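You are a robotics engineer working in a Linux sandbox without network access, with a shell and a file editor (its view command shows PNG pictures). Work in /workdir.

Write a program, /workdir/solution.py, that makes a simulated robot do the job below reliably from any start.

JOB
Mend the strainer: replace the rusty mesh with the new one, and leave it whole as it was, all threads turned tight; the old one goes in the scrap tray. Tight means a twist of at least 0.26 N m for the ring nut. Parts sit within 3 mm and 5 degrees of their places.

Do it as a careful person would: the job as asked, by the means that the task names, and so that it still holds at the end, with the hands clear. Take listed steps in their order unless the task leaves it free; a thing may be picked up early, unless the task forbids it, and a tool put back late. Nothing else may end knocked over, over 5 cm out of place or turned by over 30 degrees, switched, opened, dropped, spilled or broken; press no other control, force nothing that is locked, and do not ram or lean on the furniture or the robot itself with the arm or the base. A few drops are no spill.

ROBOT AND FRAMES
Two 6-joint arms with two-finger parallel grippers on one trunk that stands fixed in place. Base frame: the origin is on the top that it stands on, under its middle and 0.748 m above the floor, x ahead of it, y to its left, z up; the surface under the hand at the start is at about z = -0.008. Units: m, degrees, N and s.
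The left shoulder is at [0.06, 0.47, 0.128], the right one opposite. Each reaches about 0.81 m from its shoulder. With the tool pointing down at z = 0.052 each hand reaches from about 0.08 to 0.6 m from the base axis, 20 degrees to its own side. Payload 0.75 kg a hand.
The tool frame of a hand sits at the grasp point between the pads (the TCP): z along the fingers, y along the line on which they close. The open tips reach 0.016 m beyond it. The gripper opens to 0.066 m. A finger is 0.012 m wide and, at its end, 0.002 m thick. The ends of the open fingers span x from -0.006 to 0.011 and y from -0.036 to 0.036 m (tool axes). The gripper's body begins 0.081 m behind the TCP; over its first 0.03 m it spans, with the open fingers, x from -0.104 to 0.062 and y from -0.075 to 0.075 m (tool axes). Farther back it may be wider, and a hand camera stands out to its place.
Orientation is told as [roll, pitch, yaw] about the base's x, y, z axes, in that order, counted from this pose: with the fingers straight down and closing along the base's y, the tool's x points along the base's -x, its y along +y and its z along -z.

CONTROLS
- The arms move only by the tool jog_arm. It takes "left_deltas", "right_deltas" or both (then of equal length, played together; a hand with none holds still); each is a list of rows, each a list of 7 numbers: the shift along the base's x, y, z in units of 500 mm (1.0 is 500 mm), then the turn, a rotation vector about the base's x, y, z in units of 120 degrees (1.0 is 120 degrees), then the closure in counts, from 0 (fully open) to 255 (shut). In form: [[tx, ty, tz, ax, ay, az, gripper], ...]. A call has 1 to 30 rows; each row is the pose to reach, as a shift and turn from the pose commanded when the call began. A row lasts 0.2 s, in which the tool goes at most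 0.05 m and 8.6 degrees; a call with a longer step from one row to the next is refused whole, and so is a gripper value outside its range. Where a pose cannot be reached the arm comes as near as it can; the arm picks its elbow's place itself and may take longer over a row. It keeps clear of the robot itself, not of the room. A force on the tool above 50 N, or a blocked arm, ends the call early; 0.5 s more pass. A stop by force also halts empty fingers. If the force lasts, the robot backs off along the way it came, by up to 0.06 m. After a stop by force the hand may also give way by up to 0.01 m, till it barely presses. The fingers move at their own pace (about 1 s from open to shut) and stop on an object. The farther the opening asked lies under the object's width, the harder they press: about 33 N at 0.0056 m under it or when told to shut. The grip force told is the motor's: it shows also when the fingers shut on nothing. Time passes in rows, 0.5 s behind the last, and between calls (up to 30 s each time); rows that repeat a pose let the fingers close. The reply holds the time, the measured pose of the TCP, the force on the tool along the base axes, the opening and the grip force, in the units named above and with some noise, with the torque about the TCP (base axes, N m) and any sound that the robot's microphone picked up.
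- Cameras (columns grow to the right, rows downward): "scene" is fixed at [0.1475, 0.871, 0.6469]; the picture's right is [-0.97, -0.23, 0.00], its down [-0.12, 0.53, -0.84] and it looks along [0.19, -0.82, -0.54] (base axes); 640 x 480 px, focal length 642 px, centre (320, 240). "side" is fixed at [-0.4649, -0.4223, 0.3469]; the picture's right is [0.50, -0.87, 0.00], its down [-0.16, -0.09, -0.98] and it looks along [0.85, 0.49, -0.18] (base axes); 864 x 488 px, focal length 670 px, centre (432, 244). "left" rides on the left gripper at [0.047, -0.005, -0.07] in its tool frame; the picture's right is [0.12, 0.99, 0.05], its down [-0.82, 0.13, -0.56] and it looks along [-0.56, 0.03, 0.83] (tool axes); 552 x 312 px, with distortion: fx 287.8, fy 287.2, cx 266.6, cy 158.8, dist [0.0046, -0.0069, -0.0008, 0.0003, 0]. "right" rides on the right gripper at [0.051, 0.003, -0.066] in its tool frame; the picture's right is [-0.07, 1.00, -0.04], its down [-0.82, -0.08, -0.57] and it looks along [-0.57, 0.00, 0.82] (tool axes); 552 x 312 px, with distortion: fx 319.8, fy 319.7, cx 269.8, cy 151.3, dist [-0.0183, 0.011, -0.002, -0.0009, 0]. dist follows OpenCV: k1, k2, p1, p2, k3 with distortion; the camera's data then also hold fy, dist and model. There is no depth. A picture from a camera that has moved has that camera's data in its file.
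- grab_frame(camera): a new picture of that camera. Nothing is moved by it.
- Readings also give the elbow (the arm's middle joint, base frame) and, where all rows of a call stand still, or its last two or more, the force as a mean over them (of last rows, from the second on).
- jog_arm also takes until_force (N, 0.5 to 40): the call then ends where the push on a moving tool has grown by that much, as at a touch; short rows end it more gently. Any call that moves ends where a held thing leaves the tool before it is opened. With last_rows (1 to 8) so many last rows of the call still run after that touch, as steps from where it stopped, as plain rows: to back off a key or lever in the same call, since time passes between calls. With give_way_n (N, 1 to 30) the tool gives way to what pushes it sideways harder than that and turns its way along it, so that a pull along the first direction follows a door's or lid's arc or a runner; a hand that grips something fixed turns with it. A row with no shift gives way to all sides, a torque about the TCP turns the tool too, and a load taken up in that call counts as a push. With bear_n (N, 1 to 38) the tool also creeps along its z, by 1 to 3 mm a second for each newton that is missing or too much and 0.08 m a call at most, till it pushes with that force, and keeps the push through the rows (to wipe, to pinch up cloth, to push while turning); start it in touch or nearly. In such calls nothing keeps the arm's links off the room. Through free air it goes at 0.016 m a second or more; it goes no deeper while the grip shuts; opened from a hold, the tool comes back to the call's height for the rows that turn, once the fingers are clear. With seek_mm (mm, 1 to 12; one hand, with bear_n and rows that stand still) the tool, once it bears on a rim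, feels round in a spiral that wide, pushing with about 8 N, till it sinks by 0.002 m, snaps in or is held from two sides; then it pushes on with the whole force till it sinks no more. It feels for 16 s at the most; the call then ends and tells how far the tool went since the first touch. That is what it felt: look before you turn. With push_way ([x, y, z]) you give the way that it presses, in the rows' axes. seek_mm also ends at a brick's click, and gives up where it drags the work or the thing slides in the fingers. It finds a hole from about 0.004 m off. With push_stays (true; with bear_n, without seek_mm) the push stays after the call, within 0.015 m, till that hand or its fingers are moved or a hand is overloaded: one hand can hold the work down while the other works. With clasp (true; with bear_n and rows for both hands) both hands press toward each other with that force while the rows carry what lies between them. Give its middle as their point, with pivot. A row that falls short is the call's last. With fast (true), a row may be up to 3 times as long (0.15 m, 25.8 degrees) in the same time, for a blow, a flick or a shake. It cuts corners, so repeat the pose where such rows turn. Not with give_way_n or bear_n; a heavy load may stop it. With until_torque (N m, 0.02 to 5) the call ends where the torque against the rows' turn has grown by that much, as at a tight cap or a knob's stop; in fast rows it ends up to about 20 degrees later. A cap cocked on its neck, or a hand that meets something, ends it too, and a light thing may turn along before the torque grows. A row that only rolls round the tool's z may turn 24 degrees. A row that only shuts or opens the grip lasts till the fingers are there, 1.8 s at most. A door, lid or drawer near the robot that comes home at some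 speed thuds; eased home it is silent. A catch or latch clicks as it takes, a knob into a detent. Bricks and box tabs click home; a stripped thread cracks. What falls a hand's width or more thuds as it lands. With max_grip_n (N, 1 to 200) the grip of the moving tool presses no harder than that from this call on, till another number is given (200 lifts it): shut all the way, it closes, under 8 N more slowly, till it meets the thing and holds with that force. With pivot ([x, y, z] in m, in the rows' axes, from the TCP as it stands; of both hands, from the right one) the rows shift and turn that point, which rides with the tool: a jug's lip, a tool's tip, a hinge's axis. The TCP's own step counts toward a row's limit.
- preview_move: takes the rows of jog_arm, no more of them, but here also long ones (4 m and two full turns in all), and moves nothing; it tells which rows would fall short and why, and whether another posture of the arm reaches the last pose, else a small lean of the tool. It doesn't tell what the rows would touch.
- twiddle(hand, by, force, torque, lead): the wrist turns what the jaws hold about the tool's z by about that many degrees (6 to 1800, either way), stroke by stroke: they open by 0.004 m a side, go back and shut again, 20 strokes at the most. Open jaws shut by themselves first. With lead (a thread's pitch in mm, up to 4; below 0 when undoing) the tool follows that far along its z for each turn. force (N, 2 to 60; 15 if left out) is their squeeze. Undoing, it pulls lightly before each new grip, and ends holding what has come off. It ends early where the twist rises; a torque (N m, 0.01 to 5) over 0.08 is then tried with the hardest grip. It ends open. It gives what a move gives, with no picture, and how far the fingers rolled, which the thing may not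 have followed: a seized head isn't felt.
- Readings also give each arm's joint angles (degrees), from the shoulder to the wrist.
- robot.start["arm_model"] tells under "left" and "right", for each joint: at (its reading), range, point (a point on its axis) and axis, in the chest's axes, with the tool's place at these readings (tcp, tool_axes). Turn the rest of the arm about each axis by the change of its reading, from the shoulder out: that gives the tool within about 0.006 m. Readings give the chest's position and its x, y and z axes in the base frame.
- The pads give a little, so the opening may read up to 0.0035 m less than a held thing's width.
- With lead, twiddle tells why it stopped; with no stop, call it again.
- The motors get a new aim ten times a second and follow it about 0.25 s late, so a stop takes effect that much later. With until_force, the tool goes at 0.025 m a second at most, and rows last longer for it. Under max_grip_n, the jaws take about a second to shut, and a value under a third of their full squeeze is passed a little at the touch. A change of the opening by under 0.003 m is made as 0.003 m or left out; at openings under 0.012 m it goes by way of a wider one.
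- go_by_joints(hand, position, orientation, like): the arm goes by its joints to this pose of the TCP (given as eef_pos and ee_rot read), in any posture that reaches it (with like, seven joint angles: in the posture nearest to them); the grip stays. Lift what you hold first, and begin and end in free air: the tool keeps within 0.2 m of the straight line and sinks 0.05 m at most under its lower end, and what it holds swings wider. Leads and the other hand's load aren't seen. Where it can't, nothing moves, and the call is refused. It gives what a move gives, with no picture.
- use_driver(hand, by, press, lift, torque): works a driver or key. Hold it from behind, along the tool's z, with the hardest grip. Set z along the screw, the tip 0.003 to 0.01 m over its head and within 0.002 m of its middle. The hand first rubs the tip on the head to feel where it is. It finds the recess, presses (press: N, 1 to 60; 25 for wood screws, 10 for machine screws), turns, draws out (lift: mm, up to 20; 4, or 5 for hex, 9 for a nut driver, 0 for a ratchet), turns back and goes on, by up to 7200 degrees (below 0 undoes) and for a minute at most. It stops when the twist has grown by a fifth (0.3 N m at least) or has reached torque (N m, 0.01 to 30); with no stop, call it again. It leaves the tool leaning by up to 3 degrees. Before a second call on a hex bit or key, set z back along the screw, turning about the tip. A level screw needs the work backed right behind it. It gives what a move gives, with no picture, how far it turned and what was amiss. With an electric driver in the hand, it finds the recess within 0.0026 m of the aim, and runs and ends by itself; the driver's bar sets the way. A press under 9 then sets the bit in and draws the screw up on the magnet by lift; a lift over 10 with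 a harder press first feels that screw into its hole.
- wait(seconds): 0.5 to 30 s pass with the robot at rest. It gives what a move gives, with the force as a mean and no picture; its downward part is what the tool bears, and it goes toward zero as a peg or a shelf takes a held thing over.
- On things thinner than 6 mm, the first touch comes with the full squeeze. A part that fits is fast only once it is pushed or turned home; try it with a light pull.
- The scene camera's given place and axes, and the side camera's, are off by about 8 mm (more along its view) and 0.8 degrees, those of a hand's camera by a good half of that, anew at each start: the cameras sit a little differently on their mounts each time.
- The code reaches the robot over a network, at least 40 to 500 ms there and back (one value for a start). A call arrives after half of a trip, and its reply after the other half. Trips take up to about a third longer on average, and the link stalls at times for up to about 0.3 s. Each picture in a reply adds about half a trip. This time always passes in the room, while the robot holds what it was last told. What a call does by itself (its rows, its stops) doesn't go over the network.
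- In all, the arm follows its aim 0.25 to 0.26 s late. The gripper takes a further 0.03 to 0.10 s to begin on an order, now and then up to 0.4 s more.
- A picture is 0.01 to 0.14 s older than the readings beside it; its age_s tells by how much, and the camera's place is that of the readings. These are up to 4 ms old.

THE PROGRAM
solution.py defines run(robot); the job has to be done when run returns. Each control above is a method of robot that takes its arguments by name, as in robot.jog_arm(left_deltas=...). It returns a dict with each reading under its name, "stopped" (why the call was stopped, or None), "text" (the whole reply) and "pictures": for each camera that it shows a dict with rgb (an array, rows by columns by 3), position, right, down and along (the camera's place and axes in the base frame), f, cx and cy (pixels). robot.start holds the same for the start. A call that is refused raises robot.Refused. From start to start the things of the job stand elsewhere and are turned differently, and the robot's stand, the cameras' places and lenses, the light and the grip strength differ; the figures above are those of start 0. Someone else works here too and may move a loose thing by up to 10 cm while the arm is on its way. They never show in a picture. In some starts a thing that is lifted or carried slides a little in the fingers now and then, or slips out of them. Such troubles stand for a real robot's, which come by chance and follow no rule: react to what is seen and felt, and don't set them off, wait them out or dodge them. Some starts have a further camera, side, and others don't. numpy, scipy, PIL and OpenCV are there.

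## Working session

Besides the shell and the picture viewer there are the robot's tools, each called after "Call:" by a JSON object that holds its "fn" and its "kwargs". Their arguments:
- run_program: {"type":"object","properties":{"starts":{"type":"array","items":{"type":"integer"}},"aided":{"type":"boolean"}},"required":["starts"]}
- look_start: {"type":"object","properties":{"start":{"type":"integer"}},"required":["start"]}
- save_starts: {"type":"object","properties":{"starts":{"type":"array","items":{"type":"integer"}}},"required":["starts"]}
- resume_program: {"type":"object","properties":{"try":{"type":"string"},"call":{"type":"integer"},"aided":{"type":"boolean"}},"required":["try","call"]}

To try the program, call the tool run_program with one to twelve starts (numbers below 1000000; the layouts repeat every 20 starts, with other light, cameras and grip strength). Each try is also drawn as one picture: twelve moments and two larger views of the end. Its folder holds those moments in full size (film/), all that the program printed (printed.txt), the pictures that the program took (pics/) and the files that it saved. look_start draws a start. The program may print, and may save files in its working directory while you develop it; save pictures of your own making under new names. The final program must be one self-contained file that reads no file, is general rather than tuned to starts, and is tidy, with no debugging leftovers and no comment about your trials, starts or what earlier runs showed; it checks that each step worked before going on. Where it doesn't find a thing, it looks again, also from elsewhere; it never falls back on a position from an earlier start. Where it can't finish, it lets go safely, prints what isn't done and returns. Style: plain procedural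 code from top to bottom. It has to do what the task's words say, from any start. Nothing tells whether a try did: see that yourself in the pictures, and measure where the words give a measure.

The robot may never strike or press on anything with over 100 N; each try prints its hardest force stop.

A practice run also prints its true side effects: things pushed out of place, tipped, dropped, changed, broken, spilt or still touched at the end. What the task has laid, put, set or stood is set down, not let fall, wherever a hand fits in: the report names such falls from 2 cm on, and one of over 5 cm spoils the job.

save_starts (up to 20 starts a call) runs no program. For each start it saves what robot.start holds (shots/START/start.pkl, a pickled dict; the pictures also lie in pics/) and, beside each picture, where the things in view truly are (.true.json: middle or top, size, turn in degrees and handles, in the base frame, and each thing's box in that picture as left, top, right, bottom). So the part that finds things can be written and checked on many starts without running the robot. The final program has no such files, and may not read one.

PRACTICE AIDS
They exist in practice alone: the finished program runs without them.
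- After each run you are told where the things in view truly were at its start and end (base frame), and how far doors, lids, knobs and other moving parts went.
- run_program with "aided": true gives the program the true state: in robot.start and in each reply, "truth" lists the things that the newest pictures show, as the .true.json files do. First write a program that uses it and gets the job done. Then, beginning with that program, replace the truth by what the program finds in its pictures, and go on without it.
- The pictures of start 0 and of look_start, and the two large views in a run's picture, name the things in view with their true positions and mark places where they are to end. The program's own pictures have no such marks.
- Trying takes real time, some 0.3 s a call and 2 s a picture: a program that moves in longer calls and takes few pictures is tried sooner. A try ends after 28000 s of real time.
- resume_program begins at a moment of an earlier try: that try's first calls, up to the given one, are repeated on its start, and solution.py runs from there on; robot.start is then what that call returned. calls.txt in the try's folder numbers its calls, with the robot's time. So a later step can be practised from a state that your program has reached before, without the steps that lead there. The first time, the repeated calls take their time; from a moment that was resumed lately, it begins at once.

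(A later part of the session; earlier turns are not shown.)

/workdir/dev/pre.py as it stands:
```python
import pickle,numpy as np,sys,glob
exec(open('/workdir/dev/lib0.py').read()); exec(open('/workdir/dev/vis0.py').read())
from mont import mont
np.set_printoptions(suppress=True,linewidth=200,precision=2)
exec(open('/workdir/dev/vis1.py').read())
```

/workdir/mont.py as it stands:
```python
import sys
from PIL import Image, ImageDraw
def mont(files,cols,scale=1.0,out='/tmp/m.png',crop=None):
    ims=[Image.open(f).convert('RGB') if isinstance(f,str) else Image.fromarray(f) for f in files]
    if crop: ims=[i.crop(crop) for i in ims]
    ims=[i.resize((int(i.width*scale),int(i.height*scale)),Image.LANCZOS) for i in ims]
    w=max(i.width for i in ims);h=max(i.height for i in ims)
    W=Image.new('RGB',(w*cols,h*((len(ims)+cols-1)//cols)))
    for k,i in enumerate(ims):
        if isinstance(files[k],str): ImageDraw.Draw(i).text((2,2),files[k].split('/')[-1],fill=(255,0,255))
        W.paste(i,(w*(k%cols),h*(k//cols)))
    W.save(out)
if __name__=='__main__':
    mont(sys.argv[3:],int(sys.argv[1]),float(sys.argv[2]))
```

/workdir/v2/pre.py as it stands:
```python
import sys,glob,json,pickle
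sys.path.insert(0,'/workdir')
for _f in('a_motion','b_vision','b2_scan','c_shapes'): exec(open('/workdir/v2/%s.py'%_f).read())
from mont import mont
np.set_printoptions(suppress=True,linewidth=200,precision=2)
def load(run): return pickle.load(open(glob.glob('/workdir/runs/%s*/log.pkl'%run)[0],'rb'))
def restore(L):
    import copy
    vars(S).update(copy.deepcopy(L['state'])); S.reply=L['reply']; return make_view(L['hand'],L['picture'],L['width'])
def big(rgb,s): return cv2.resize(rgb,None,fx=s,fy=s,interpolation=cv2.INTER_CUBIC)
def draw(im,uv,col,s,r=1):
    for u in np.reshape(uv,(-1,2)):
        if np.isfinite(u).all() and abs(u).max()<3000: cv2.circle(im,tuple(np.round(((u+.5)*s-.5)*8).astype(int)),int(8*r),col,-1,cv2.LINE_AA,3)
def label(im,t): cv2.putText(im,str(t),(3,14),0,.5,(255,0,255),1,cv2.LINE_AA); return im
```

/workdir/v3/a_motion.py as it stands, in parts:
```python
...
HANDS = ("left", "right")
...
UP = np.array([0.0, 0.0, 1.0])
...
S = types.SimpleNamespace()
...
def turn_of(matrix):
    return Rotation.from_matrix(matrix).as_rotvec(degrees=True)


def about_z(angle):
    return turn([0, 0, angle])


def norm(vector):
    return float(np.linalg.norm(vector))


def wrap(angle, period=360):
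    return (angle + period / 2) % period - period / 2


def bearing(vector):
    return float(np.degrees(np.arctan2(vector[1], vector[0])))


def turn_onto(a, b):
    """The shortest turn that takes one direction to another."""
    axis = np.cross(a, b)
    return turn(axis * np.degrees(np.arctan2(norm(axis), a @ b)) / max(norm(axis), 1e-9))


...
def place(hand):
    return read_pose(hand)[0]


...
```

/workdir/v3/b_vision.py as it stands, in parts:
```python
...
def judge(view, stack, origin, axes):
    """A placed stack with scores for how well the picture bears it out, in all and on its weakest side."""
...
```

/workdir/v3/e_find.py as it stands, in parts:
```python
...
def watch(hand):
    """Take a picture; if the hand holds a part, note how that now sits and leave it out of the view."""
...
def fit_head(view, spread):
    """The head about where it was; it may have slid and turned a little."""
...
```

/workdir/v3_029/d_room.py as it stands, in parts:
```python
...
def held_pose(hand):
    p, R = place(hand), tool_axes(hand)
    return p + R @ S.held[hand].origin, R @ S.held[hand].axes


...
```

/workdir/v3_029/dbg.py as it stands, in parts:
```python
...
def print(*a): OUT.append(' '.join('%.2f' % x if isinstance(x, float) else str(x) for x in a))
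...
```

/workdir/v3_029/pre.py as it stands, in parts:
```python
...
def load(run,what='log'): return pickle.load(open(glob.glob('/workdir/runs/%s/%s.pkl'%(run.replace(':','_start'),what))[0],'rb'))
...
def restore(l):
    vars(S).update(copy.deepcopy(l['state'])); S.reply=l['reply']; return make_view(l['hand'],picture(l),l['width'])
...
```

```bash
cd /workdir && cat tr.py see.py; cat > /tmp/a.py <<'E'
exec(open('/workdir/v3/pre.py').read())
L=load('033:13')
for j in list(range(69,127)):
    l=L[j]; T={t['name']:t for t in l['truth'] or []}
    h=T.get('strainer head')
    if not h: continue
    hc=np.array(h['centre'])*1000
    st=l['state']; held=st['held'][l['hand']]
    print(j,l['hand'][0],l['tag'].split('/')[-4:-2],*[(n.split()[-1],np.array(T[n]['centre'])*1000-hc) for n in ('new mesh','swirl plug','strainer bowl','ring nut','drain knob') if n in T], (held.origin,turn_of(turn_onto(held.axes[:,2],-UP))) if held else '')
print(L[100]['truth'][0])
E
python3 /tmp/a.py | sed 's/array//g' | cut -c1-260
```

```text
"""tr.py RUN:START m0 m1 : moves and looks"""
exec(open('/workdir/v3/pre.py').read())
L=load(sys.argv[1]); M=load(sys.argv[1],'moves'); a,b=int(sys.argv[2]),int(sys.argv[3]); names=sys.argv[4].split(',') if len(sys.argv)>4 else []
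f1=lambda v:','.join('%.1f'%x for x in v); f0=lambda v:','.join('%.0f'%x for x in v)
last=None
for i in range(a,min(b,len(M)+1)):
    for j,l in enumerate(L):
        if l['move']==i:
            best={}
            for f in l['fits']:
                k=tuple(f['stack'])
                if k not in best or f['score']>best[k]['score']: best[k]=f
            print('\n  L%d'%j,*['%s %.2f d%s a%s;'%(k[0],f['score'],f1(f['origin']-f['guess']),f1(f['axes'][:2,2]*57)) for k,f in best.items()],*['T:%s %s z%.0f y%.0f t%d'%(t['name'][-4:],f0(np.array(t['centre'][:2])*1000),t['foot_top_z'][0]*1000,t['yaw'],t['tilt']) for t in l['truth'] or [] if any(n in t['name'] for n in names)],end=''); last=None
    if i==len(M): break
    m=M[i]; h=m['head'] if m['head'] is not None else 0; by='/'.join(m['by'].split('/')[-3:])
    if by==last and ('creep' in by): print(' | %s/%.0f'%(f1((m['p'] if m['foot'] is None else m['foot'])-h),m['F'][2]),m['heard'] or '',end='')
    elif by==last and 'turn_ring' in by: print(' | %.0f %.1f F%.0f T%.2f'%(m['q1'][5],(m['p']-h)[2],m['F'][2],m['tw']),m['heard'] or '',end='')
    else: print('\n%d'%i,m['hand'][0],by,f1(m['p']-h),'y%.0f'%yaw_of(m['R']),'F',f0(m['F']),'w%.1f'%m['w'],'' if m['foot'] is None else 'foot '+f1(m['foot']-h),m['heard'] or '',m['stopped'] or '',end='')
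    last=by
print()
"""see.py RUN:START i,j,a-b [scale] [cols] [raw]"""
exec(open('/workdir/v3/pre.py').read())
L=load(sys.argv[1]); idx=[]
for x in sys.argv[2].split(','):
    if '-' in x[1:]: a,b=x.split('-'); idx+=range(int(a),min(int(b)+1,len(L)))
    else: idx.append(int(x)%len(L))
s=float(sys.argv[3]) if len(sys.argv)>3 else 1; cols=int(sys.argv[4]) if len(sys.argv)>4 else 3
if os.path.exists('/tmp/m.png'): os.remove('/tmp/m.png')
mont([label(shown(L[i],s,len(sys.argv)<6),'%d %s %s'%(i,L[i]['hand'][0],L[i]['tag'][-50:])) for i in idx],min(cols,len(idx)))
69 l ['seat', 'pass_gate'] ('mesh', ([ 0.,  0., 44.])) ('plug', ([ 0., -1., 88.])) ('bowl', ([ 24., 150.,  18.])) ('nut', ([ 24., 150., -20.])) ('knob', ([ 24., 150.,  61.])) (([ 0.7, -0.2, 27.1]), ([-0.3,  1.7,  0. ]))
70 l [] ('mesh', ([ 0.,  0., 44.])) ('plug', ([ 0., -1., 74.])) ('bowl', ([ 24., 150.,  18.])) ('nut', ([ 24., 149., -20.])) ('knob', ([ 24., 150.,  61.])) 
71 l ['press_plug'] ('mesh', ([ 0.,  0., 44.])) ('plug', ([ 0., -1., 74.])) ('bowl', ([ 24., 150.,  18.])) ('nut', ([ 24., 149., -20.])) ('knob', ([ 24., 150.,  61.])) 
72 l ['press_plug', 'come_over'] ('mesh', ([ 0.,  0., 44.])) ('plug', ([ 0., -1., 74.])) ('bowl', ([ 24., 150.,  18.])) ('nut', ([ 24., 149., -20.])) ('knob', ([ 24., 150.,  61.])) 
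73 l ['press_plug'] ('mesh', ([ 0.,  0., 44.])) ('plug', ([ 0., -1., 74.])) ('bowl', ([ 24., 150.,  18.])) ('nut', ([ 24., 149., -20.])) ('knob', ([ 24., 150.,  61.])) 
74 l ['press_plug'] ('mesh', ([ 0.,  0., 44.])) ('plug', ([ 1., -1., 74.])) ('bowl', ([ 24., 151.,  18.])) ('nut', ([ 24., 150., -20.])) ('knob', ([ 24., 151.,  61.])) 
75 l ['press_plug'] ('mesh', ([ 0.,  0., 44.])) ('plug', ([ 1., -1., 74.])) ('bowl', ([ 24., 151.,  18.])) ('nut', ([ 24., 150., -20.])) ('knob', ([ 24., 151.,  61.])) 
76 l ['press_plug', 'come_over'] ('mesh', ([ 0.,  0., 44.])) ('plug', ([ 1., -1., 74.])) ('bowl', ([ 24., 151.,  18.])) ('nut', ([ 24., 150., -20.])) ('knob', ([ 24., 151.,  61.])) 
77 l ['press_plug'] ('mesh', ([ 0.,  0., 44.])) ('plug', ([ 1., -1., 74.])) ('bowl', ([ 24., 151.,  18.])) ('nut', ([ 24., 150., -20.])) ('knob', ([ 24., 151.,  61.])) 
78 l ['press_plug'] ('mesh', ([ 0., -1., 44.])) ('plug', ([ 0., -1., 74.])) ('bowl', ([ 24., 150.,  18.])) ('nut', ([ 24., 150., -20.])) ('knob', ([ 24., 150.,  61.])) 
79 l ['press_plug'] ('mesh', ([ 0., -1., 44.])) ('plug', ([ 0., -1., 74.])) ('bowl', ([ 24., 150.,  18.])) ('nut', ([ 24., 150., -20.])) ('knob', ([ 24., 150.,  61.])) 
80 l ['press_plug', 'come_over'] ('mesh', ([ 0., -1., 44.])) ('plug', ([ 0., -1., 74.])) ('bowl', ([ 24., 150.,  18.])) ('nut', ([ 24., 150., -20.])) ('knob', ([ 24., 150.,  61.])) 
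81 l ['press_plug'] ('mesh', ([ 0., -1., 44.])) ('plug', ([ 0., -1., 74.])) ('bowl', ([ 24., 150.,  18.])) ('nut', ([ 24., 150., -20.])) ('knob', ([ 24., 150.,  61.])) 
82 l ['press_plug'] ('mesh', ([ 0., -1., 44.])) ('plug', ([ 0., -1., 74.])) ('bowl', ([ 23., 151.,  18.])) ('nut', ([ 23., 151., -20.])) ('knob', ([ 23., 151.,  61.])) 
83 l ['find_part', 'search'] ('mesh', ([ 0., -1., 44.])) ('plug', ([ 0., -1., 74.])) ('bowl', ([ 23., 151.,  18.])) ('nut', ([ 23., 151., -20.])) ('knob', ([ 23., 151.,  61.])) 
84 l ['fit_bowl', 'fit_part'] ('mesh', ([ 0., -1., 44.])) ('plug', ([ 0., -1., 74.])) ('bowl', ([ 23., 151.,  18.])) ('nut', ([ 23., 151., -20.])) ('knob', ([ 23., 151.,  61.])) 
85 l ['fit_bowl', 'fit_part'] ('mesh', ([ 0., -1., 44.])) ('plug', ([ 0., -1., 74.])) ('bowl', ([ 23., 151.,  18.])) ('nut', ([ 23., 151., -20.])) ('knob', ([ 23., 151.,  61.])) 
86 l ['fit_bowl', 'fit_part'] ('mesh', ([ 0., -1., 44.])) ('plug', ([ 0., -1., 74.])) ('bowl', ([ 23., 151.,  18.])) ('nut', ([ 23., 151., -20.])) ('knob', ([ 23., 151.,  61.])) 
87 l ['fit_bowl', 'fit_part'] ('mesh', ([ 0., -1., 44.])) ('plug', ([ 0., -1., 74.])) ('bowl', ([ 23., 151.,  18.])) ('nut', ([ 23., 151., -20.])) ('knob', ([ 23., 151.,  61.])) 
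88 l ['fit_bowl', 'fit_part'] ('mesh', ([ 0., -1., 44.])) ('plug', ([ 0., -1., 74.])) ('bowl', ([ 23., 151.,  18.])) ('nut', ([ 23., 151., -20.])) ('knob', ([ 23., 151.,  62.])) (([ 0.3, -0. , 45.3]), ([-0.1, -0.1,  0. ]))
89 l ['fit_bowl', 'fit_part'] ('mesh', ([ 0., -1., 44.])) ('plug', ([ 0., -1., 74.])) ('bowl', ([ 23., 150.,  50.])) ('nut', ([ 23., 150.,   8.])) ('knob', ([ 23., 150.,  93.])) (([ 0.4, -0.2, 43.2]), ([-0.5,  1.5,  0. ]))
90 l ['seat', 'find_head'] ('mesh', ([ 0., -1., 44.])) ('plug', ([ 0., -1., 74.])) ('bowl', ([-12.,  81., 149.])) ('nut', ([-12.,  82., 108.])) ('knob', ([-12.,  81., 193.])) (([ 1.8,  0.1, 45.8]), ([-0.6, -0.4,  0. ]))
91 l ['fit_part', 'seat'] ('mesh', ([ 0., -1., 44.])) ('plug', ([ 0., -1., 74.])) ('bowl', ([ -6.,  -2., 153.])) ('nut', ([ -5.,  -1., 111.])) ('knob', ([ -7.,  -2., 196.])) (([ 1.9,  0.1, 46.3]), ([-0.5, -0.7,  0. ]))
92 l ['seat', 'come_over'] ('mesh', ([ 0., -1., 44.])) ('plug', ([ 0., -1., 74.])) ('bowl', ([ -6.,  -2., 153.])) ('nut', ([ -5.,  -1., 111.])) ('knob', ([ -7.,  -2., 196.])) (([ 2. ,  0.2, 46.4]), ([-0.5, -0.8,  0. ]))
93 l ['seat', 'pass_gate'] ('mesh', ([ 0., -1., 44.])) ('plug', ([ 0., -1., 74.])) ('bowl', ([ -6.,  -2., 129.])) ('nut', ([-6., -1., 88.])) ('knob', ([ -7.,  -2., 173.])) (([ 2. ,  0.2, 46.3]), ([-0.5, -0.8,  0. ]))
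94 l ['seat', 'pass_gate'] ('mesh', ([ 0., -1., 44.])) ('plug', ([ 0., -2., 74.])) ('bowl', ([ -7.,  -1., 129.])) ('nut', ([-6., -1., 88.])) ('knob', ([ -8.,  -2., 173.])) (([ 1.9,  0.2, 46.4]), ([-0.4, -0.8,  0. ]))
95 l ['seat', 'pass_gate'] ('mesh', ([-1., -1., 44.])) ('plug', ([-1., -1., 74.])) ('bowl', ([ -6.,  -2., 131.])) ('nut', ([-6., -2., 89.])) ('knob', ([ -7.,  -2., 174.])) (([ 1.9,  0.2, 46.3]), ([-0.4, -0.8,  0. ]))
96 l ['seat', 'pass_gate'] ('mesh', ([ 0.,  0., 44.])) ('plug', ([ 0., -1., 74.])) ('bowl', ([ -6.,  -1., 131.])) ('nut', ([-6., -1., 89.])) ('knob', ([ -7.,  -1., 174.])) (([ 1.8,  0.2, 46.3]), ([-0.4, -0.6,  0. ]))
97 l ['seat', 'pass_gate'] ('mesh', ([ 0.,  0., 44.])) ('plug', ([ 0., -1., 74.])) ('bowl', ([ -6.,  -1., 130.])) ('nut', ([-5.,  0., 88.])) ('knob', ([ -7.,  -1., 173.])) (([ 1.8,  0.3, 46.5]), ([-0.3, -0.6,  0. ]))
98 l ['seat', 'pass_gate'] ('mesh', ([ 0.,  0., 44.])) ('plug', ([ 0., -1., 74.])) ('bowl', ([ -6.,   0., 128.])) ('nut', ([-6.,  1., 86.])) ('knob', ([ -7.,   0., 172.])) (([ 1.7,  0.3, 46.5]), ([-0.3, -0.5,  0. ]))
99 l ['seat', 'pass_gate'] ('mesh', ([ 0.,  0., 44.])) ('plug', ([ 0., -1., 74.])) ('bowl', ([ -7.,   0., 129.])) ('nut', ([-6.,  0., 88.])) ('knob', ([ -8.,   0., 173.])) (([ 1.7,  0.3, 46.5]), ([-0.3, -0.5,  0. ]))
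100 l ['seat', 'pass_gate'] ('mesh', ([-1.,  0., 44.])) ('plug', ([-1., -1., 74.])) ('bowl', ([ -6.,  -1., 129.])) ('nut', ([-6., -1., 87.])) ('knob', ([ -7.,  -2., 173.])) (([ 1.7,  0.3, 46.4]), ([-0.3, -0.5,  0. ]))
101 l ['seat', 'pass_gate'] ('mesh', ([-1.,  0., 44.])) ('plug', ([ 0., -1., 74.])) ('bowl', ([ -7.,  -1., 130.])) ('nut', ([-6.,  0., 89.])) ('knob', ([ -8.,  -1., 174.])) (([ 1.6,  0.3, 46.5]), ([-0.2, -0.3,  0. ]))
102 l ['seat', 'pass_gate'] ('mesh', ([-1.,  0., 44.])) ('plug', ([ 0., -1., 74.])) ('bowl', ([ -7.,  -1., 130.])) ('nut', ([-6., -1., 88.])) ('knob', ([ -8.,  -1., 174.])) (([ 1.6,  0.3, 46.4]), ([-0.2, -0.3,  0. ]))
103 l ['seat', 'find_head'] ('mesh', ([ 0.,  0., 44.])) ('plug', ([ 0., -1., 74.])) ('bowl', ([-17.,  85., 157.])) ('nut', ([-17.,  85., 116.])) ('knob', ([-18.,  85., 201.])) (([ 1.5,  0.3, 46.4]), ([-0.2, -0.2,  0. ]))
104 l ['fit_part', 'seat'] ('mesh', ([ 0.,  0., 44.])) ('plug', ([ 0., -1., 74.])) ('bowl', ([ -8.,  -3., 152.])) ('nut', ([ -8.,  -2., 110.])) ('knob', ([-10.,  -3., 195.])) (([ 1.4,  0.2, 46.4]), ([-0.2, -0. ,  0. ]))
105 l ['seat', 'come_over'] ('mesh', ([ 0.,  0., 44.])) ('plug', ([ 0., -1., 74.])) ('bowl', ([ -6.,  -3., 152.])) ('nut', ([ -6.,  -2., 110.])) ('knob', ([ -8.,  -3., 195.])) (([ 1.5,  0.3, 46.5]), ([-0.2, -0.1,  0. ]))
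106 l ['seat', 'pass_gate'] ('mesh', ([ 0.,  0., 44.])) ('plug', ([ 0., -1., 74.])) ('bowl', ([ -7.,  -2., 131.])) ('nut', ([-6., -1., 89.])) ('knob', ([ -8.,  -2., 174.])) (([ 1.5,  0.3, 46.5]), ([-0.2, -0.1,  0. ]))
107 l ['seat', 'pass_gate'] ('mesh', ([ 0.,  0., 44.])) ('plug', ([ 0., -1., 74.])) ('bowl', ([ -7.,  -1., 130.])) ('nut', ([-7., -1., 88.])) ('knob', ([ -9.,  -1., 173.])) (([ 1.4,  0.2, 46.4]), ([-0.2, -0.1,  0. ]))
108 l ['seat', 'pass_gate'] ('mesh', ([-1.,  0., 44.])) ('plug', ([-1., -1., 74.])) ('bowl', ([ -7.,  -1., 130.])) ('nut', ([-7., -1., 89.])) ('knob', ([ -9.,  -1., 174.])) (([ 1.4,  0.3, 46.4]), ([-0.1, -0. ,  0. ]))
109 l ['seat', 'pass_gate'] ('mesh', ([-1.,  0., 44.])) ('plug', ([ 0., -1., 74.])) ('bowl', ([ -7.,  -2., 130.])) ('nut', ([-6., -2., 89.])) ('knob', ([ -8.,  -2., 174.])) (([ 1.4,  0.3, 46.4]), ([-0.1,  0. ,  0. ]))
110 l ['seat', 'pass_gate'] ('mesh', ([-1.,  0., 44.])) ('plug', ([-1., -1., 74.])) ('bowl', ([ -7.,  -3., 130.])) ('nut', ([-7., -2., 89.])) ('knob', ([ -8.,  -3., 174.])) (([ 1.3,  0.3, 46.4]), ([-0.1,  0.1,  0. ]))
111 l ['seat', 'pass_gate'] ('mesh', ([-1.,  0., 44.])) ('plug', ([-1., -1., 74.])) ('bowl', ([ -7.,  -3., 130.])) ('nut', ([-7., -2., 89.])) ('knob', ([ -8.,  -3., 174.])) (([ 1.3,  0.3, 46.4]), ([-0. ,  0.2,  0. ]))
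112 l ['seat', 'pass_gate'] ('mesh', ([-1.,  0., 44.])) ('plug', ([-1., -1., 74.])) ('bowl', ([ -7.,  -3., 130.])) ('nut', ([-7., -2., 89.])) ('knob', ([ -8.,  -3., 174.])) (([ 1.3,  0.3, 46.4]), ([-0. ,  0.2,  0. ]))
113 l ['seat', 'pass_gate'] ('mesh', ([-1.,  0., 44.])) ('plug', ([-1., -1., 74.])) ('bowl', ([ -7.,  -3., 130.])) ('nut', ([-7., -2., 89.])) ('knob', ([ -8.,  -3., 174.])) (([ 1.3,  0.3, 46.4]), ([-0. ,  0.2,  0. ]))
114 l ['seat', 'pass_gate'] ('mesh', ([-1.,  0., 44.])) ('plug', ([-1., -1., 74.])) ('bowl', ([ -7.,  -2., 131.])) ('nut', ([-6., -1., 89.])) ('knob', ([ -8.,  -2., 174.])) (([ 1.3,  0.3, 46.4]), ([-0. ,  0.2,  0. ]))
115 l ['seat', 'pass_gate'] ('mesh', ([-1.,  0., 44.])) ('plug', ([-1., -1., 74.])) ('bowl', ([ -7.,  -2., 130.])) ('nut', ([-6., -2., 89.])) ('knob', ([ -8.,  -3., 174.])) (([ 1.2,  0.3, 46.4]), ([-0. ,  0.2,  0. ]))
116 l ['seat', 'pass_gate'] ('mesh', ([-1.,  0., 44.])) ('plug', ([-1., -1., 74.])) ('bowl', ([ -7.,  -2., 131.])) ('nut', ([-6., -2., 90.])) ('knob', ([ -8.,  -2., 175.])) (([ 1.2,  0.4, 46.4]), ([0. , 0.3, 0. ]))
117 l ['seat', 'pass_gate'] ('mesh', ([ 0., -1., 44.])) ('plug', ([ 0., -1., 74.])) ('bowl', ([ -8.,  -1., 130.])) ('nut', ([-7.,  0., 88.])) ('knob', ([ -9.,  -2., 173.])) (([ 1.2,  0.4, 46.4]), ([0. , 0.4, 0. ]))
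118 l ['seat', 'find_head'] ('mesh', ([-1.,  0., 44.])) ('plug', ([-1., -1., 74.])) ('bowl', ([-20.,  80., 159.])) ('nut', ([-19.,  80., 117.])) ('knob', ([-22.,  80., 202.])) (([ 1.1,  0.3, 46.5]), ([-0. ,  0.5,  0. ]))
119 l ['fit_part', 'seat'] ('mesh', ([-1.,  0., 44.])) ('plug', ([-1., -1., 74.])) ('bowl', ([ -7.,  -1., 150.])) ('nut', ([ -7.,  -2., 109.])) ('knob', ([ -8.,  -1., 194.])) (([ 1. ,  0.3, 46.4]), ([-0. ,  0.6,  0. ]))
120 l ['seat', 'come_over'] ('mesh', ([-1.,  0., 44.])) ('plug', ([-1., -1., 74.])) ('bowl', ([ -7.,   0., 153.])) ('nut', ([ -7.,   0., 111.])) ('knob', ([ -9.,   0., 196.])) (([ 1.7, -0.7, 46.8]), ([-0.5,  0. ,  0. ]))
121 l ['seat', 'pass_gate'] ('mesh', ([-1.,  0., 44.])) ('plug', ([-1., -1., 74.])) ('bowl', ([ -7.,   0., 128.])) ('nut', ([-6., -1., 87.])) ('knob', ([ -8.,  -1., 172.])) (([ 1.8, -0.7, 46.8]), ([-0.5,  0. ,  0. ]))
122 l ['seat', 'pass_gate'] ('mesh', ([-1.,  0., 44.])) ('plug', ([-1., -1., 74.])) ('bowl', ([ -7.,  -1., 128.])) ('nut', ([-6., -1., 87.])) ('knob', ([ -9.,  -1., 172.])) (([ 1.7, -0.7, 46.8]), ([-0.5,  0. ,  0. ]))
123 l ['seat', 'pass_gate'] ('mesh', ([-3.,  0., 45.])) ('plug', ([-5., -1., 75.])) ('bowl', ([-7., -1., 87.])) ('nut', ([-7., -2., 45.])) ('knob', ([ -9.,  -1., 130.])) (([ 1.6, -0.7, 46.8]), ([-0.5,  0.2,  0. ]))
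124 l ['seat', 'pass_gate'] ('mesh', ([-1.,  0., 44.])) ('plug', ([-1., -1., 74.])) ('bowl', ([-1., -1., 88.])) ('nut', ([-1.,  0., 46.])) ('knob', ([ -3.,  -1., 131.])) (([ 1.5, -0.7, 46.7]), ([-0.5,  0.3,  0. ]))
125 l ['fit_bowl'] ('mesh', ([ 0.,  0., 44.])) ('plug', ([ 0., -1., 74.])) ('bowl', ([-1.,  0., 68.])) ('nut', ([ 0.,  0., 33.])) ('knob', ([ -1.,   0., 111.])) 
126 l ['straddle', 'find_head'] ('mesh', ([ 0.,  0., 44.])) ('plug', ([ 0., -1., 74.])) ('bowl', ([-1.,  0., 68.])) ('nut', ([ 0.,  0., 33.])) ('knob', ([ -1.,   0., 111.])) 
{'name': 'new mesh', 'centre': [0.163, 0.028, 0.077], 'size': [0.025, 0.025, 0.055], 'yaw': 111.0, 'tilt': 0, 'foot_top_z': [0.049, 0.104]}
```

```bash
cd /workdir && python3 see.py 033:13 89-94 1.6 2; python3 tr.py 033:13 365 400 head | cut -c1-330
```

```text
365 l take/settle/creep 25.3,153.8,41.9 y-52 F 1,-1,2 w66.0    | 25.2,153.6,46.9/-3 
367 l seize/grip/nudge 24.7,152.7,47.7 y-52 F 1,-2,1 w37.7   
  L88 bowl 0.36 d-0.2,-0.0,2.2 a-0.8,1.9; T:head 164,29 z3 y-99 t0
368 l fit_part/take/glide 24.7,151.6,79.0 y-52 F -0,-0,-4 w37.7 foot 24.5,151.5,35.8  
  L89 bowl 0.40 d-0.7,1.3,-2.6 a0.6,0.5; T:head 164,29 z3 y-99 t0
369 l gaze/travel/glide 23.3,152.3,183.8 y-52 F 1,0,-2 w37.7 foot 22.4,153.2,138.0  
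370 l gaze/travel/glide -9.7,82.8,177.5 y-12 F -0,3,-2 w37.7 foot -11.5,83.4,131.7  
  L90 bowl 0.36 d-0.0,0.1,-0.5 a0.9,-0.0; head 0.32 d-0.0,0.0,0.0 a0.0,0.0; T:head 164,29 z3 y-99 t0
371 l come_over/travel/glide -4.8,82.5,181.4 y-12 F 0,0,-3 w37.7 foot -7.0,83.3,135.2  
372 l come_over/travel/glide 1.3,0.0,179.0 y-12 F -0,6,-2 w37.7 foot -0.2,1.1,132.8  
373 l come_over/travel/glide 1.5,-1.3,179.4 y-12 F 2,-5,0 w37.7 foot 0.2,-0.4,133.2  
  L91 bowl 0.35 d-0.0,0.1,-0.1 a0.3,-0.1; T:head 164,29 z3 y-99 t0
  L92 bowl 0.35 d-0.0,0.0,0.0 a0.3,-0.1; T:head 164,29 z3 y-99 t0
374 l pass_gate/feel/creep 1.3,-1.1,174.1 y-12 F 2,-6,1 w37.7 foot -0.0,-0.2,127.8   | 0.3,0.6,123.0/1  | -0.2,0.3,119.4/1  | -0.1,-0.0,112.6/0 
378 l hover/settle/creep 1.1,-0.8,156.2 y-12 F -1,5,-2 w37.7 foot -0.3,-0.0,109.9  
  L93 bowl 0.33 d0.0,-0.0,-0.0 a0.2,0.0; T:head 164,29 z3 y-99 t0
379 l pass_gate/feel/creep 1.6,-0.2,153.5 y-12 F 0,-0,2 w37.7 foot 0.4,0.7,107.2   | 0.3,-0.4,104.2/1  | -1.4,0.5,101.8/-1  | -0.2,-0.0,101.7/1  | 0.0,-0.3,101.7/11 
384 l hover/settle/glide 1.0,-1.1,154.3 y-12 F -1,0,-3 w37.7 foot -0.0,-0.3,108.0  
385 l hover/settle/creep 0.7,-0.4,156.3 y-12 F 0,-1,-3 w37.7 foot -0.3,0.4,110.0  
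  L94 bowl 0.34 d0.0,0.0,0.1 a-0.2,-0.1; T:head 164,29 z3 y-99 t0
386 l pass_gate/feel/creep 3.1,-1.2,156.1 y-12 F 1,-3,0 w37.7 foot 1.6,-0.9,109.8   | 3.3,0.4,108.9/1  | 2.9,1.2,105.5/1  | 3.2,-0.9,105.1/0  | 2.6,-0.1,102.7/-0  | 2.0,0.3,101.5/1  | 2.9,0.0,101.4/4  | 3.5,-0.1,101.2/16 
394 l hover/settle/glide 2.4,0.2,153.6 y-12 F 1,-0,-2 w37.7 foot 1.3,1.2,107.3  
395 l hover/settle/creep 1.0,-1.1,157.5 y-12 F 1,1,-3 w37.7 foot -0.4,-0.3,111.2  
  L95 bowl 0.33 d0.1,0.0,0.0 a0.1,-0.1; T:head 164,29 z3 y-99 t0
396 l pass_gate/feel/creep -0.7,-1.3,155.7 y-12 F 1,-6,0 w37.7 foot -1.9,-0.8,109.4   | -3.0,-0.4,107.8/-0  | -3.4,0.5,106.3/1  | -3.4,0.2,105.4/-0 
```

View /tmp/m.png

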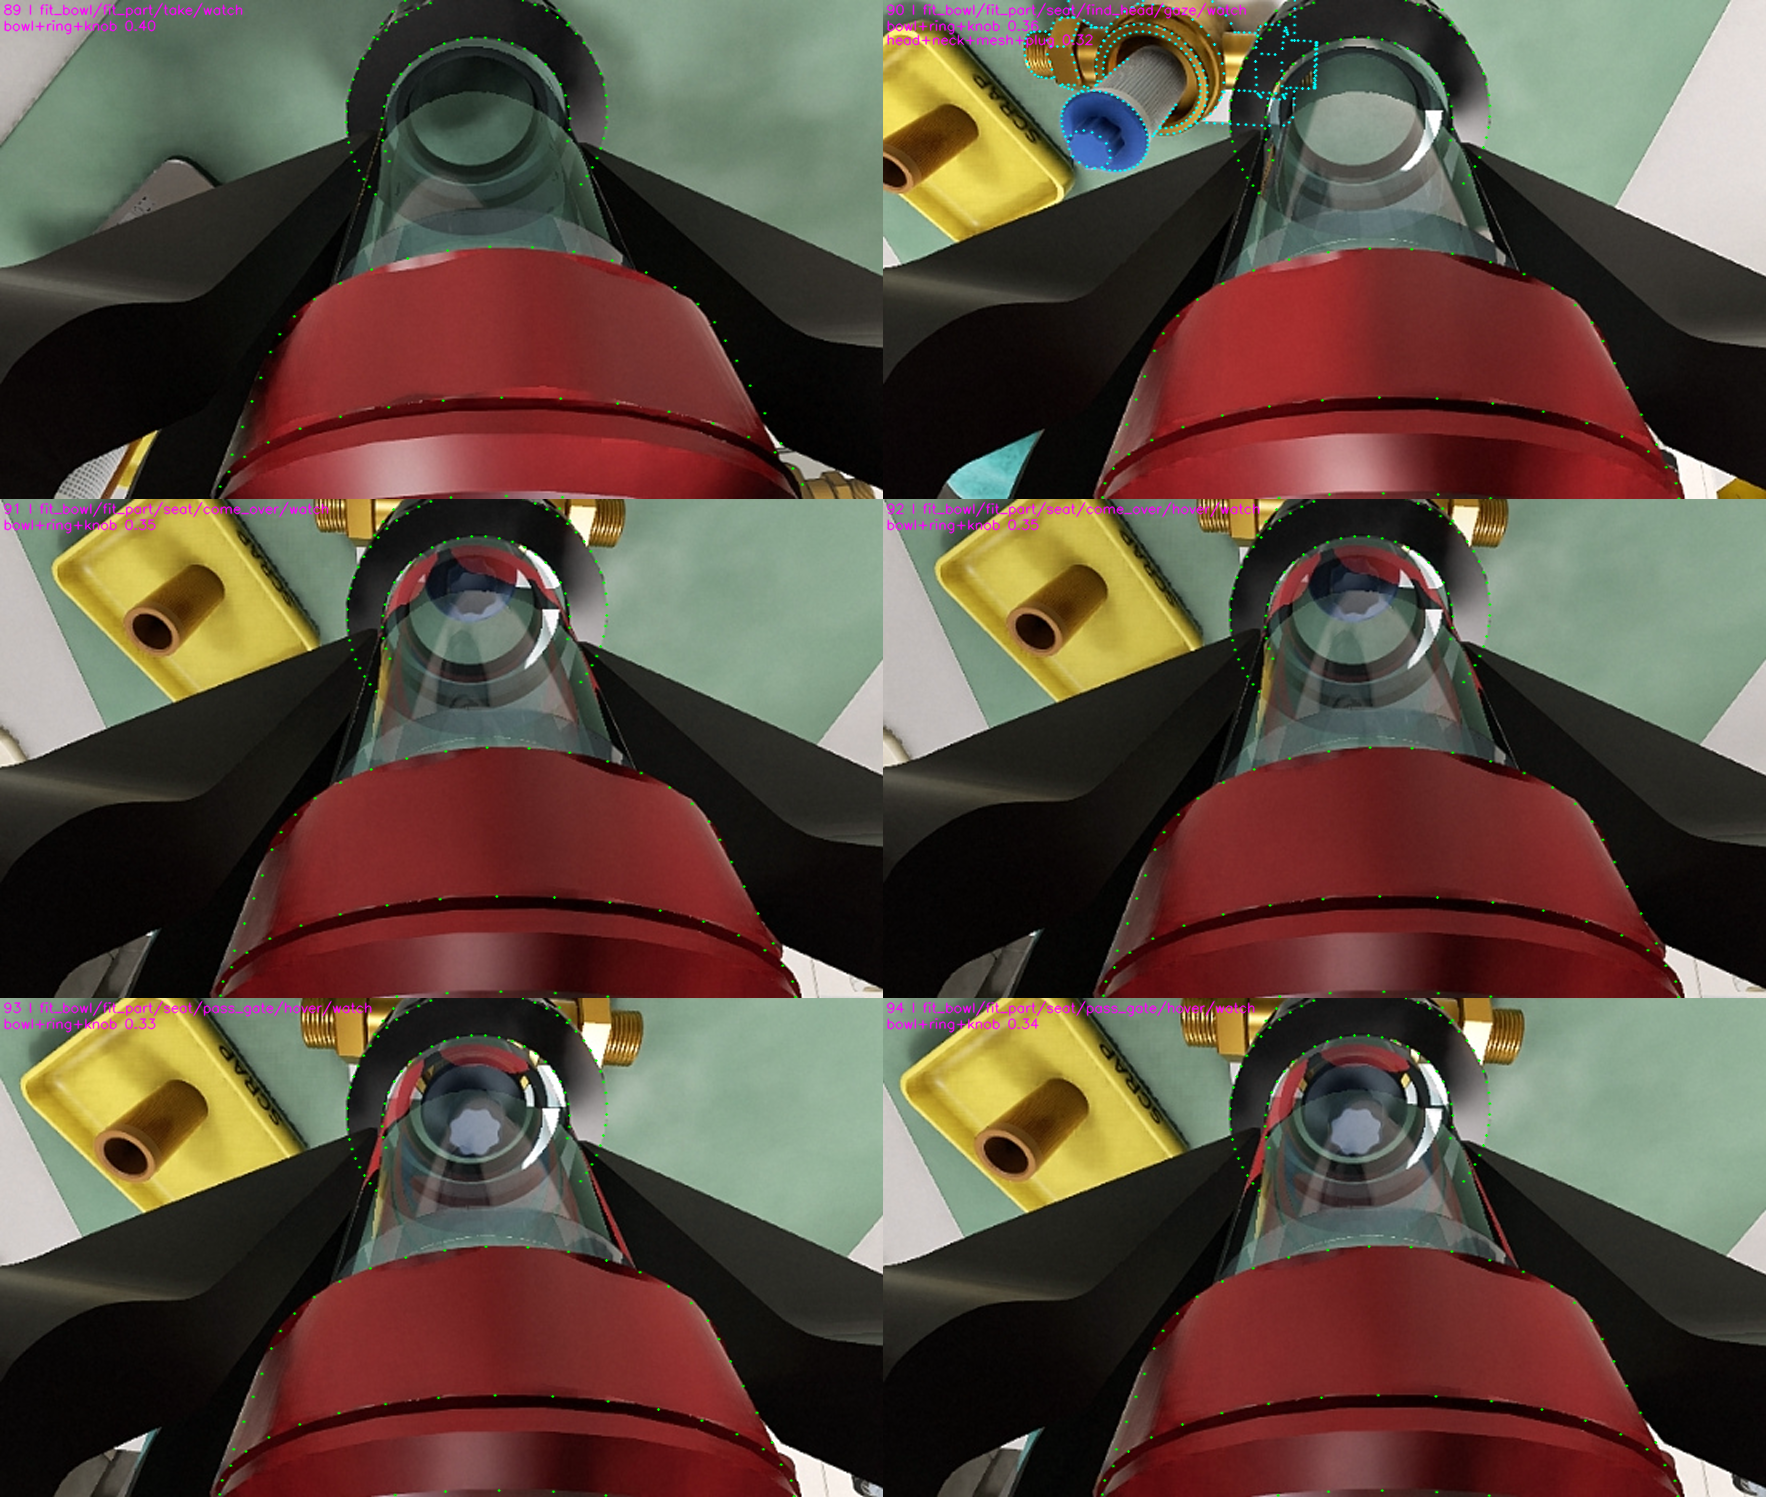

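```bash
cd /workdir && cat > /tmp/a.py <<'E'
exec(open('/workdir/v3/pre.py').read())
for r in ['033:%d'%s for s in (13,2,9,32,17,19,0,1,3,4)]+['032:16','032:18']:
    L=load(r); n=0; print('==',r)
    for j,l in enumerate(L):
        held=l['state']['held'][l['hand']]
        if not held or held.name!='bowl' or 'seat' not in l['tag']: continue
        n+=1
        if n>6 and r=='033:13' and j<123: continue
        T={t['name']:np.array(t['centre'])*1000 for t in l['truth'] or []}
        v=restore(l); look=lambda h:v
        v=watch(l['hand']); h=l['hand']
        j0=judge(v,S.stack,S.head[h],about_z(S.heading[h]))
        f=fit_head(v,(5,5,2,.3,.3,4))
        o,ax=held_pose(h); c=o+ax[:,2]*48
        true=T['strainer bowl']-T['strainer head']+[0,0,30]
        print(j,l['tag'].split('/')[3][:9],'seen %.2f sc %.2f>%.2f'%(j0.seen,j0.score,f.score),'err0',c-S.head[h]-true,'err',(c-f.origin)-true)
E
python3 /tmp/a.py
```

```text
== 033:13Traceback (most recent call last):
  File "/tmp/a.py", line 9, in <module>
    T={t['name']:np.array(t['centre'])*1000 for t in l['truth'] or []}
                          ~^^^^^^^^^^
KeyError: 'centre'
```

```bash
cd /workdir && sed -i "s/for t in l\['truth'\] or \[\]}/for t in l['truth'] or [] if 'centre' in t}/" /tmp/a.py && python3 /tmp/a.py
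```

```text
== 033:13
90 find_head seen 0.58 sc 0.12>0.31 err0 [1.2 2.6 0.2] err [ 5.9  3.2 -1.6]
91 come_over seen 0.10 sc 0.05>0.12 err0 [ 6.4  1.5 -1.9] err [ 2.1  2.3 -0.8]
92 come_over seen 0.10 sc 0.05>0.12 err0 [ 6.4  1.5 -1.9] err [ 1.9  2.2 -0.4]
93 pass_gate seen 0.14 sc 0.04>0.19 err0 [ 6.   2.  -1.1] err [0.9 2.  0.6]
94 pass_gate seen 0.14 sc 0.05>0.18 err0 [ 6.5  1.4 -1. ] err [2.  1.4 0.3]
95 pass_gate seen 0.14 sc 0.05>0.19 err0 [ 5.8  1.7 -1.8] err [ 1.   1.8 -0.4]
123 pass_gate seen 0.27 sc 0.02>0.29 err0 [ 6.7  0.9 -0.6] err [ 1.3 -0.3 -0.8]
124 pass_gate seen 0.25 sc 0.27>0.28 err0 [ 1.4  0.5 -1.1] err [ 1.4  0.2 -1. ]
== 033:2
81 find_head seen 0.28 sc 0.17>0.28 err0 [ 1.7 -0.7 -1.8] err [ 3.7 -2.2  0.6]
82 come_over seen 0.04 sc 0.01>0.04 err0 [-1.  -0.7  2.7] err [-2.8  4.4  2.5]
83 come_over seen 0.04 sc 0.00>0.04 err0 [-0.2 -0.3  2.4] err [-2.8  4.7  1.6]
84 pass_gate seen 0.09 sc 0.02>0.08 err0 [-1.1 -0.7  2.9] err [-3.3  3.4  0.5]
85 pass_gate seen 0.08 sc 0.01>0.08 err0 [-1.  -1.   2.5] err [-3.1  3.   0.4]
86 pass_gate seen 0.07 sc 0.00>0.09 err0 [-0.7 -0.9  2.8] err [-2.9  3.1  0.7]
87 pass_gate seen 0.09 sc 0.00>0.09 err0 [-0.5 -0.8  2.5] err [-2.8  3.1  0.2]
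88 pass_gate seen 0.08 sc 0.02>0.08 err0 [-0.7 -0.6  3. ] err [-2.9  3.7  0.6]
89 pass_gate seen 0.08 sc 0.01>0.09 err0 [-0.6 -0.5  2.1] err [-2.9  3.4 -0.2]
90 pass_gate seen 0.18 sc -0.00>0.20 err0 [-0.7 -1.6  3. ] err [-1.8  1.8  1. ]
== 033:9
113 find_head seen 0.50 sc 0.16>0.31 err0 [ 1.4 -1.6  1.5] err [ 4.2 -0.3  2.4]
114 come_over seen 0.10 sc 0.06>0.10 err0 [4.2 0.3 2.4] err [ 1.6 -0.7  1.9]
115 come_over seen 0.10 sc 0.07>0.10 err0 [4.2 0.3 2.4] err [ 1.6 -0.7  1.9]
116 pass_gate seen 0.12 sc 0.04>0.16 err0 [3.6 0.7 2.5] err [ 0.6 -0.5  1.8]
117 pass_gate seen 0.14 sc 0.04>0.17 err0 [ 7.6 -0.5  0.9] err [ 4.7 -1.9  0.1]
118 pass_gate seen 0.16 sc 0.05>0.21 err0 [ 6.1 -0.8  0.6] err [ 3.  -1.9 -0.2]
119 pass_gate seen 0.27 sc 0.05>0.28 err0 [6.5 0.3 0.3] err [ 3.1 -1.  -0.6]
120 pass_gate seen 0.28 sc 0.30>0.30 err0 [ 3.4 -1.5 -0. ] err [ 3.2 -1.4  0. ]
== 033:32
118 find_head seen 0.53 sc 0.33>0.35 err0 [ 0.8  0.1 -0.8] err [ 1.5  0.3 -1.8]
119 come_over seen 0.37 sc 0.27>0.30 err0 [ 3.  -0.  -1.9] err [ 1.9  0.1 -0.7]
120 come_over seen 0.37 sc 0.29>0.30 err0 [ 1.8 -2.9  0.4] err [ 1.6 -2.9  0.4]
121 pass_gate seen 0.36 sc 0.31>0.32 err0 [ 1.  -1.8 -0.3] err [ 1.5 -1.4 -0.4]
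122 pass_gate seen 0.34 sc 0.34>0.35 err0 [ 1.4 -2.3 -0.3] err [ 1.5 -2.1 -0.6]
== 033:17
83 find_head seen 0.51 sc 0.29>0.34 err0 [-0.6  2.2  1.5] err [0.1 3.3 0.9]
84 come_over seen 0.38 sc 0.21>0.30 err0 [2.1 2.7 0.7] err [1.  1.7 1.2]
85 come_over seen 0.39 sc 0.31>0.31 err0 [0.6 0.6 1.3] err [0.6 0.8 0.9]
86 pass_gate seen 0.37 sc 0.30>0.29 err0 [1.  1.  1.3] err [1.  1.  1.5]
87 pass_gate seen 0.34 sc 0.31>0.33 err0 [0.9 1.1 0.9] err [0.7 1.1 0.2]
== 033:19
83 find_head seen 0.45 sc 0.22>0.32 err0 [ 0.3 -0.5 -0.3] err [-0.7  0.   1.3]
84 come_over seen 0.21 sc 0.18>0.23 err0 [1.1 0.8 1.9] err [0.6 2.  0.6]
85 come_over seen 0.21 sc 0.20>0.22 err0 [1.4 0.4 1.7] err [0.9 1.2 0.4]
86 pass_gate seen 0.25 sc 0.20>0.23 err0 [1.1 0.3 1.1] err [ 0.6  1.3 -0.6]
87 pass_gate seen 0.23 sc 0.24>0.24 err0 [0.1 1.7 0.3] err [0.2 1.5 0.7]
88 pass_gate seen 0.25 sc 0.26>0.25 err0 [ 1.   2.4 -0.4] err [ 1.   2.1 -0.1]
89 pass_gate seen 0.28 sc 0.27>0.30 err0 [ 1.4  2.1 -0.4] err [ 0.9  2.2 -0.8]
== 033:0
81 find_head seen 0.55 sc 0.23>0.31 err0 [-1.1  1.2  0.1] err [-2.6  1.1 -0.5]
82 come_over seen 0.37 sc 0.26>0.27 err0 [-0.4  1.5 -1.1] err [ 0.5  1.9 -0.7]
83 come_over seen 0.40 sc 0.29>0.29 err0 [ 1.5  1.6 -0.5] err [ 1.6  1.6 -0.3]
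84 pass_gate seen 0.38 sc 0.28>0.29 err0 [1.1 1.2 0.1] err [ 0.9  1.1 -0.1]
85 pass_gate seen 0.38 sc 0.29>0.29 err0 [ 1.6  1.4 -1.2] err [ 1.8  1.6 -0.6]
86 pass_gate seen 0.36 sc 0.29>0.32 err0 [ 0.9  2.2 -0.3] err [ 0.7  1.6 -0.7]
== 033:1
83 find_head seen 0.62 sc 0.27>0.35 err0 [-0.5  1.6  0.7] err [-1.5  1.2 -1.1]
84 come_over seen 0.42 sc 0.28>0.31 err0 [-0.8  1.  -1.4] err [-0.3  1.5  0.8]
85 come_over seen 0.45 sc 0.30>0.30 err0 [1.1 0.3 1.2] err [1.4 0.5 1.1]
86 pass_gate seen 0.40 sc 0.30>0.31 err0 [ 0.6 -0.3  1.2] err [ 0.6 -0.2  0.8]
87 pass_gate seen 0.41 sc 0.30>0.30 err0 [ 0.5 -0.   1.1] err [0.2 0.  1.1]
88 pass_gate seen 0.35 sc 0.34>0.34 err0 [ 1.  -0.2  0.3] err [1.  0.1 0.1]
== 033:3
80 find_head seen 0.76 sc 0.13>0.32 err0 [-1.2  0.2  1. ] err [-5.3 -0.6  1.1]
81 come_over seen 0.61 sc 0.17>0.30 err0 [-3.6  0.2  0.2] err [-0.   1.5  0.3]
82 come_over seen 0.62 sc 0.30>0.30 err0 [-0.4 -0.   0.7] err [-0.3 -0.2  0.7]
83 pass_gate seen 0.58 sc 0.28>0.28 err0 [-0.   0.5  0.7] err [0.1 0.2 0.1]
84 pass_gate seen 0.49 sc 0.33>0.34 err0 [-0.1  0.2 -0.3] err [-0.4 -0.  -0.5]
85 pass_gate seen 0.51 sc 0.34>0.34 err0 [ 0.2  0.4 -0.5] err [ 0.4  0.5 -0.3]
== 033:4
84 find_head seen 0.65 sc 0.26>0.34 err0 [-0.4  1.3 -0.3] err [-1.6  1.  -1.6]
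85 come_over seen 0.52 sc 0.26>0.29 err0 [ 1.6  1.  -1.4] err [2.6 1.5 0.3]
86 come_over seen 0.49 sc 0.28>0.31 err0 [ 0.2 -0.1  1.5] err [-0.2  0.2  1.1]
87 come_over seen 0.51 sc 0.29>0.30 err0 [ 0.3 -1.1  1.3] err [ 0.3 -1.   1.1]
88 pass_gate seen 0.46 sc 0.30>0.30 err0 [ 0.5 -0.6  1.3] err [ 0.9 -0.4  1.3]
89 pass_gate seen 0.46 sc 0.29>0.29 err0 [ 0.6 -0.1  1.3] err [ 0.7 -0.2  1.2]
90 pass_gate seen 0.46 sc 0.31>0.31 err0 [0.  0.1 1.1] err [-0.1 -0.   1. ]
91 pass_gate seen 0.45 sc 0.35>0.38 err0 [-0.2  0.1  0.4] err [-0.2 -0.5 -0.1]
== 032:16
80 gaze seen 0.66 sc 0.21>0.32 err0 [0.6 1.  0.8] err [-1.1  0.3 -0.5]
81 watch seen 0.52 sc 0.24>0.31 err0 [ 0.1 -0.2 -0.2] err [1.8 0.9 0.7]
82 hover seen 0.52 sc 0.30>0.30 err0 [-0.5 -0.4  0.6] err [-0.5 -0.4  0.7]
83 hover seen 0.49 sc 0.29>0.30 err0 [ 0.  -0.9  0.8] err [ 0.  -0.6  0.7]
84 hover seen 0.45 sc 0.32>0.34 err0 [0.2 0.1 0.3] err [ 0.5  0.6 -0.1]
85 hover seen 0.44 sc 0.33>0.33 err0 [ 0.9  0.6 -0.7] err [ 0.9 -0.  -0.4]
86 hover seen 0.45 sc 0.33>0.33 err0 [ 0.2 -0.7 -0.4] err [ 0.2 -0.3 -0.5]
== 032:18
86 gaze seen 0.75 sc 0.13>0.32 err0 [-2.3  0.1 -0.4] err [ 1.2  2.2 -0.8]
87 watch seen 0.53 sc 0.13>0.27 err0 [2.5 2.1 0.1] err [-1.1 -0.3  0.5]
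88 hover seen 0.53 sc 0.26>0.27 err0 [-0.  -0.1  0.1] err [ 0.6 -0.3  0.2]
89 hover seen 0.54 sc 0.27>0.27 err0 [ 0.6 -0.7  0.2] err [ 0.6 -0.6  0.2]
90 hover seen 0.55 sc 0.27>0.28 err0 [-0.3 -0.6  0.4] err [-0.8 -0.2  0.3]
91 hover seen 0.49 sc 0.28>0.28 err0 [ 0.1 -0.2 -0.2] err [ 0.6 -0.1 -0.3]
92 hover seen 0.47 sc 0.26>0.30 err0 [ 0.3 -0.9  0.1] err [-0.4 -0.4 -0.2]
93 hover seen 0.46 sc 0.30>0.30 err0 [-0.1  0.4 -1. ] err [ 0.1  0.4 -1.2]
```

```bash
cd /workdir && cat > /tmp/a.py <<'E'
exec(open('/workdir/v3/pre.py').read())
for r in ['033:%d'%s for s in (13,2,9,32,17,19,0,1,3,4)]:
    L=load(r); print('==',r); last={}; Y={h:[] for h in HANDS}; P={h:[] for h in HANDS}
    for j,l in enumerate(L[:-1]):
        h=l['hand']; fs=[f for f in l['fits'] if 'head' in f['stack'] and len(f['stack'])>1]
        if not fs or fs[-1]['score']<.22: continue
        T={t['name']:t for t in l['truth'] or [] if 'centre' in t}
        S.reply=l['reply']; p=place(h); o=L[j+1]['state']['head'][h]
        if 'strainer head' in T: Y[h].append(wrap(bearing(fs[-1]['axes'][:,0])-T['strainer head']['yaw'],180))
        if h in last and last[h][0]==j-1:
            p0,o0=last[h][1:]
            if norm((p-p0)[:2])>55:
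                a=(p-p0); b=(p-o)-(p0-o0)
                P[h].append('%.1f/%.2f/z%.1f(%d)'%(wrap(bearing(a)-bearing(b)),norm(a[:2])/norm(b[:2]),(a-b)[2],norm(a[:2])))
        last[h]=(j,p,o)
    for h in HANDS: print('  ',h,'abs',np.percentile(Y[h],[10,50,90]),*P[h])
E
python3 /tmp/a.py
```

```text
== 033:13
   left abs [-3.5 -3.3 -2.8] 3.2/0.99/z-1.3(85)
   right abs [-0.1  0.2  1.7]
== 033:2
   left abs [1.8 2.  2.1] -1.1/0.98/z-1.7(82)
   right abs [3.7 4.5 4.8] -4.0/0.99/z0.3(79)
== 033:9
   left abs [-3.8 -2.3 -1.5] 1.8/0.99/z-2.4(84)
   right abs [3.8 3.9 4. ] -4.8/0.99/z0.1(81)
== 033:32
   left abs [-1.7 -0.2  0.1] 0.6/0.99/z-1.3(82) 1.0/0.98/z-1.3(82)
   right abs [-0.1  0.   0.6]
== 033:17
   left abs [-0.8 -0.3  0.1] 1.2/1.00/z-2.5(84) 1.1/0.99/z-0.4(84)
   right abs [-0.4 -0.3  0. ] -0.9/1.00/z1.5(83)
== 033:19
   left abs [0.1 0.3 0.6] -1.2/0.99/z-2.6(83)
   right abs [-0.5 -0.2  0.4] -0.8/0.99/z0.2(81)
== 033:0
   left abs [1.2 1.5 2. ] -0.9/0.99/z-0.8(84) -1.0/1.00/z-0.5(81)
   right abs [-3.  -2.8 -2.7] 2.6/1.00/z0.0(81)
== 033:1Traceback (most recent call last):
  File "/tmp/a.py", line 8, in <module>
    S.reply=l['reply']; p=place(h); o=L[j+1]['state']['head'][h]
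                                      ~~~~~~~~~~~~~~~~~~~~~~~^^^
KeyError: 'left'
```

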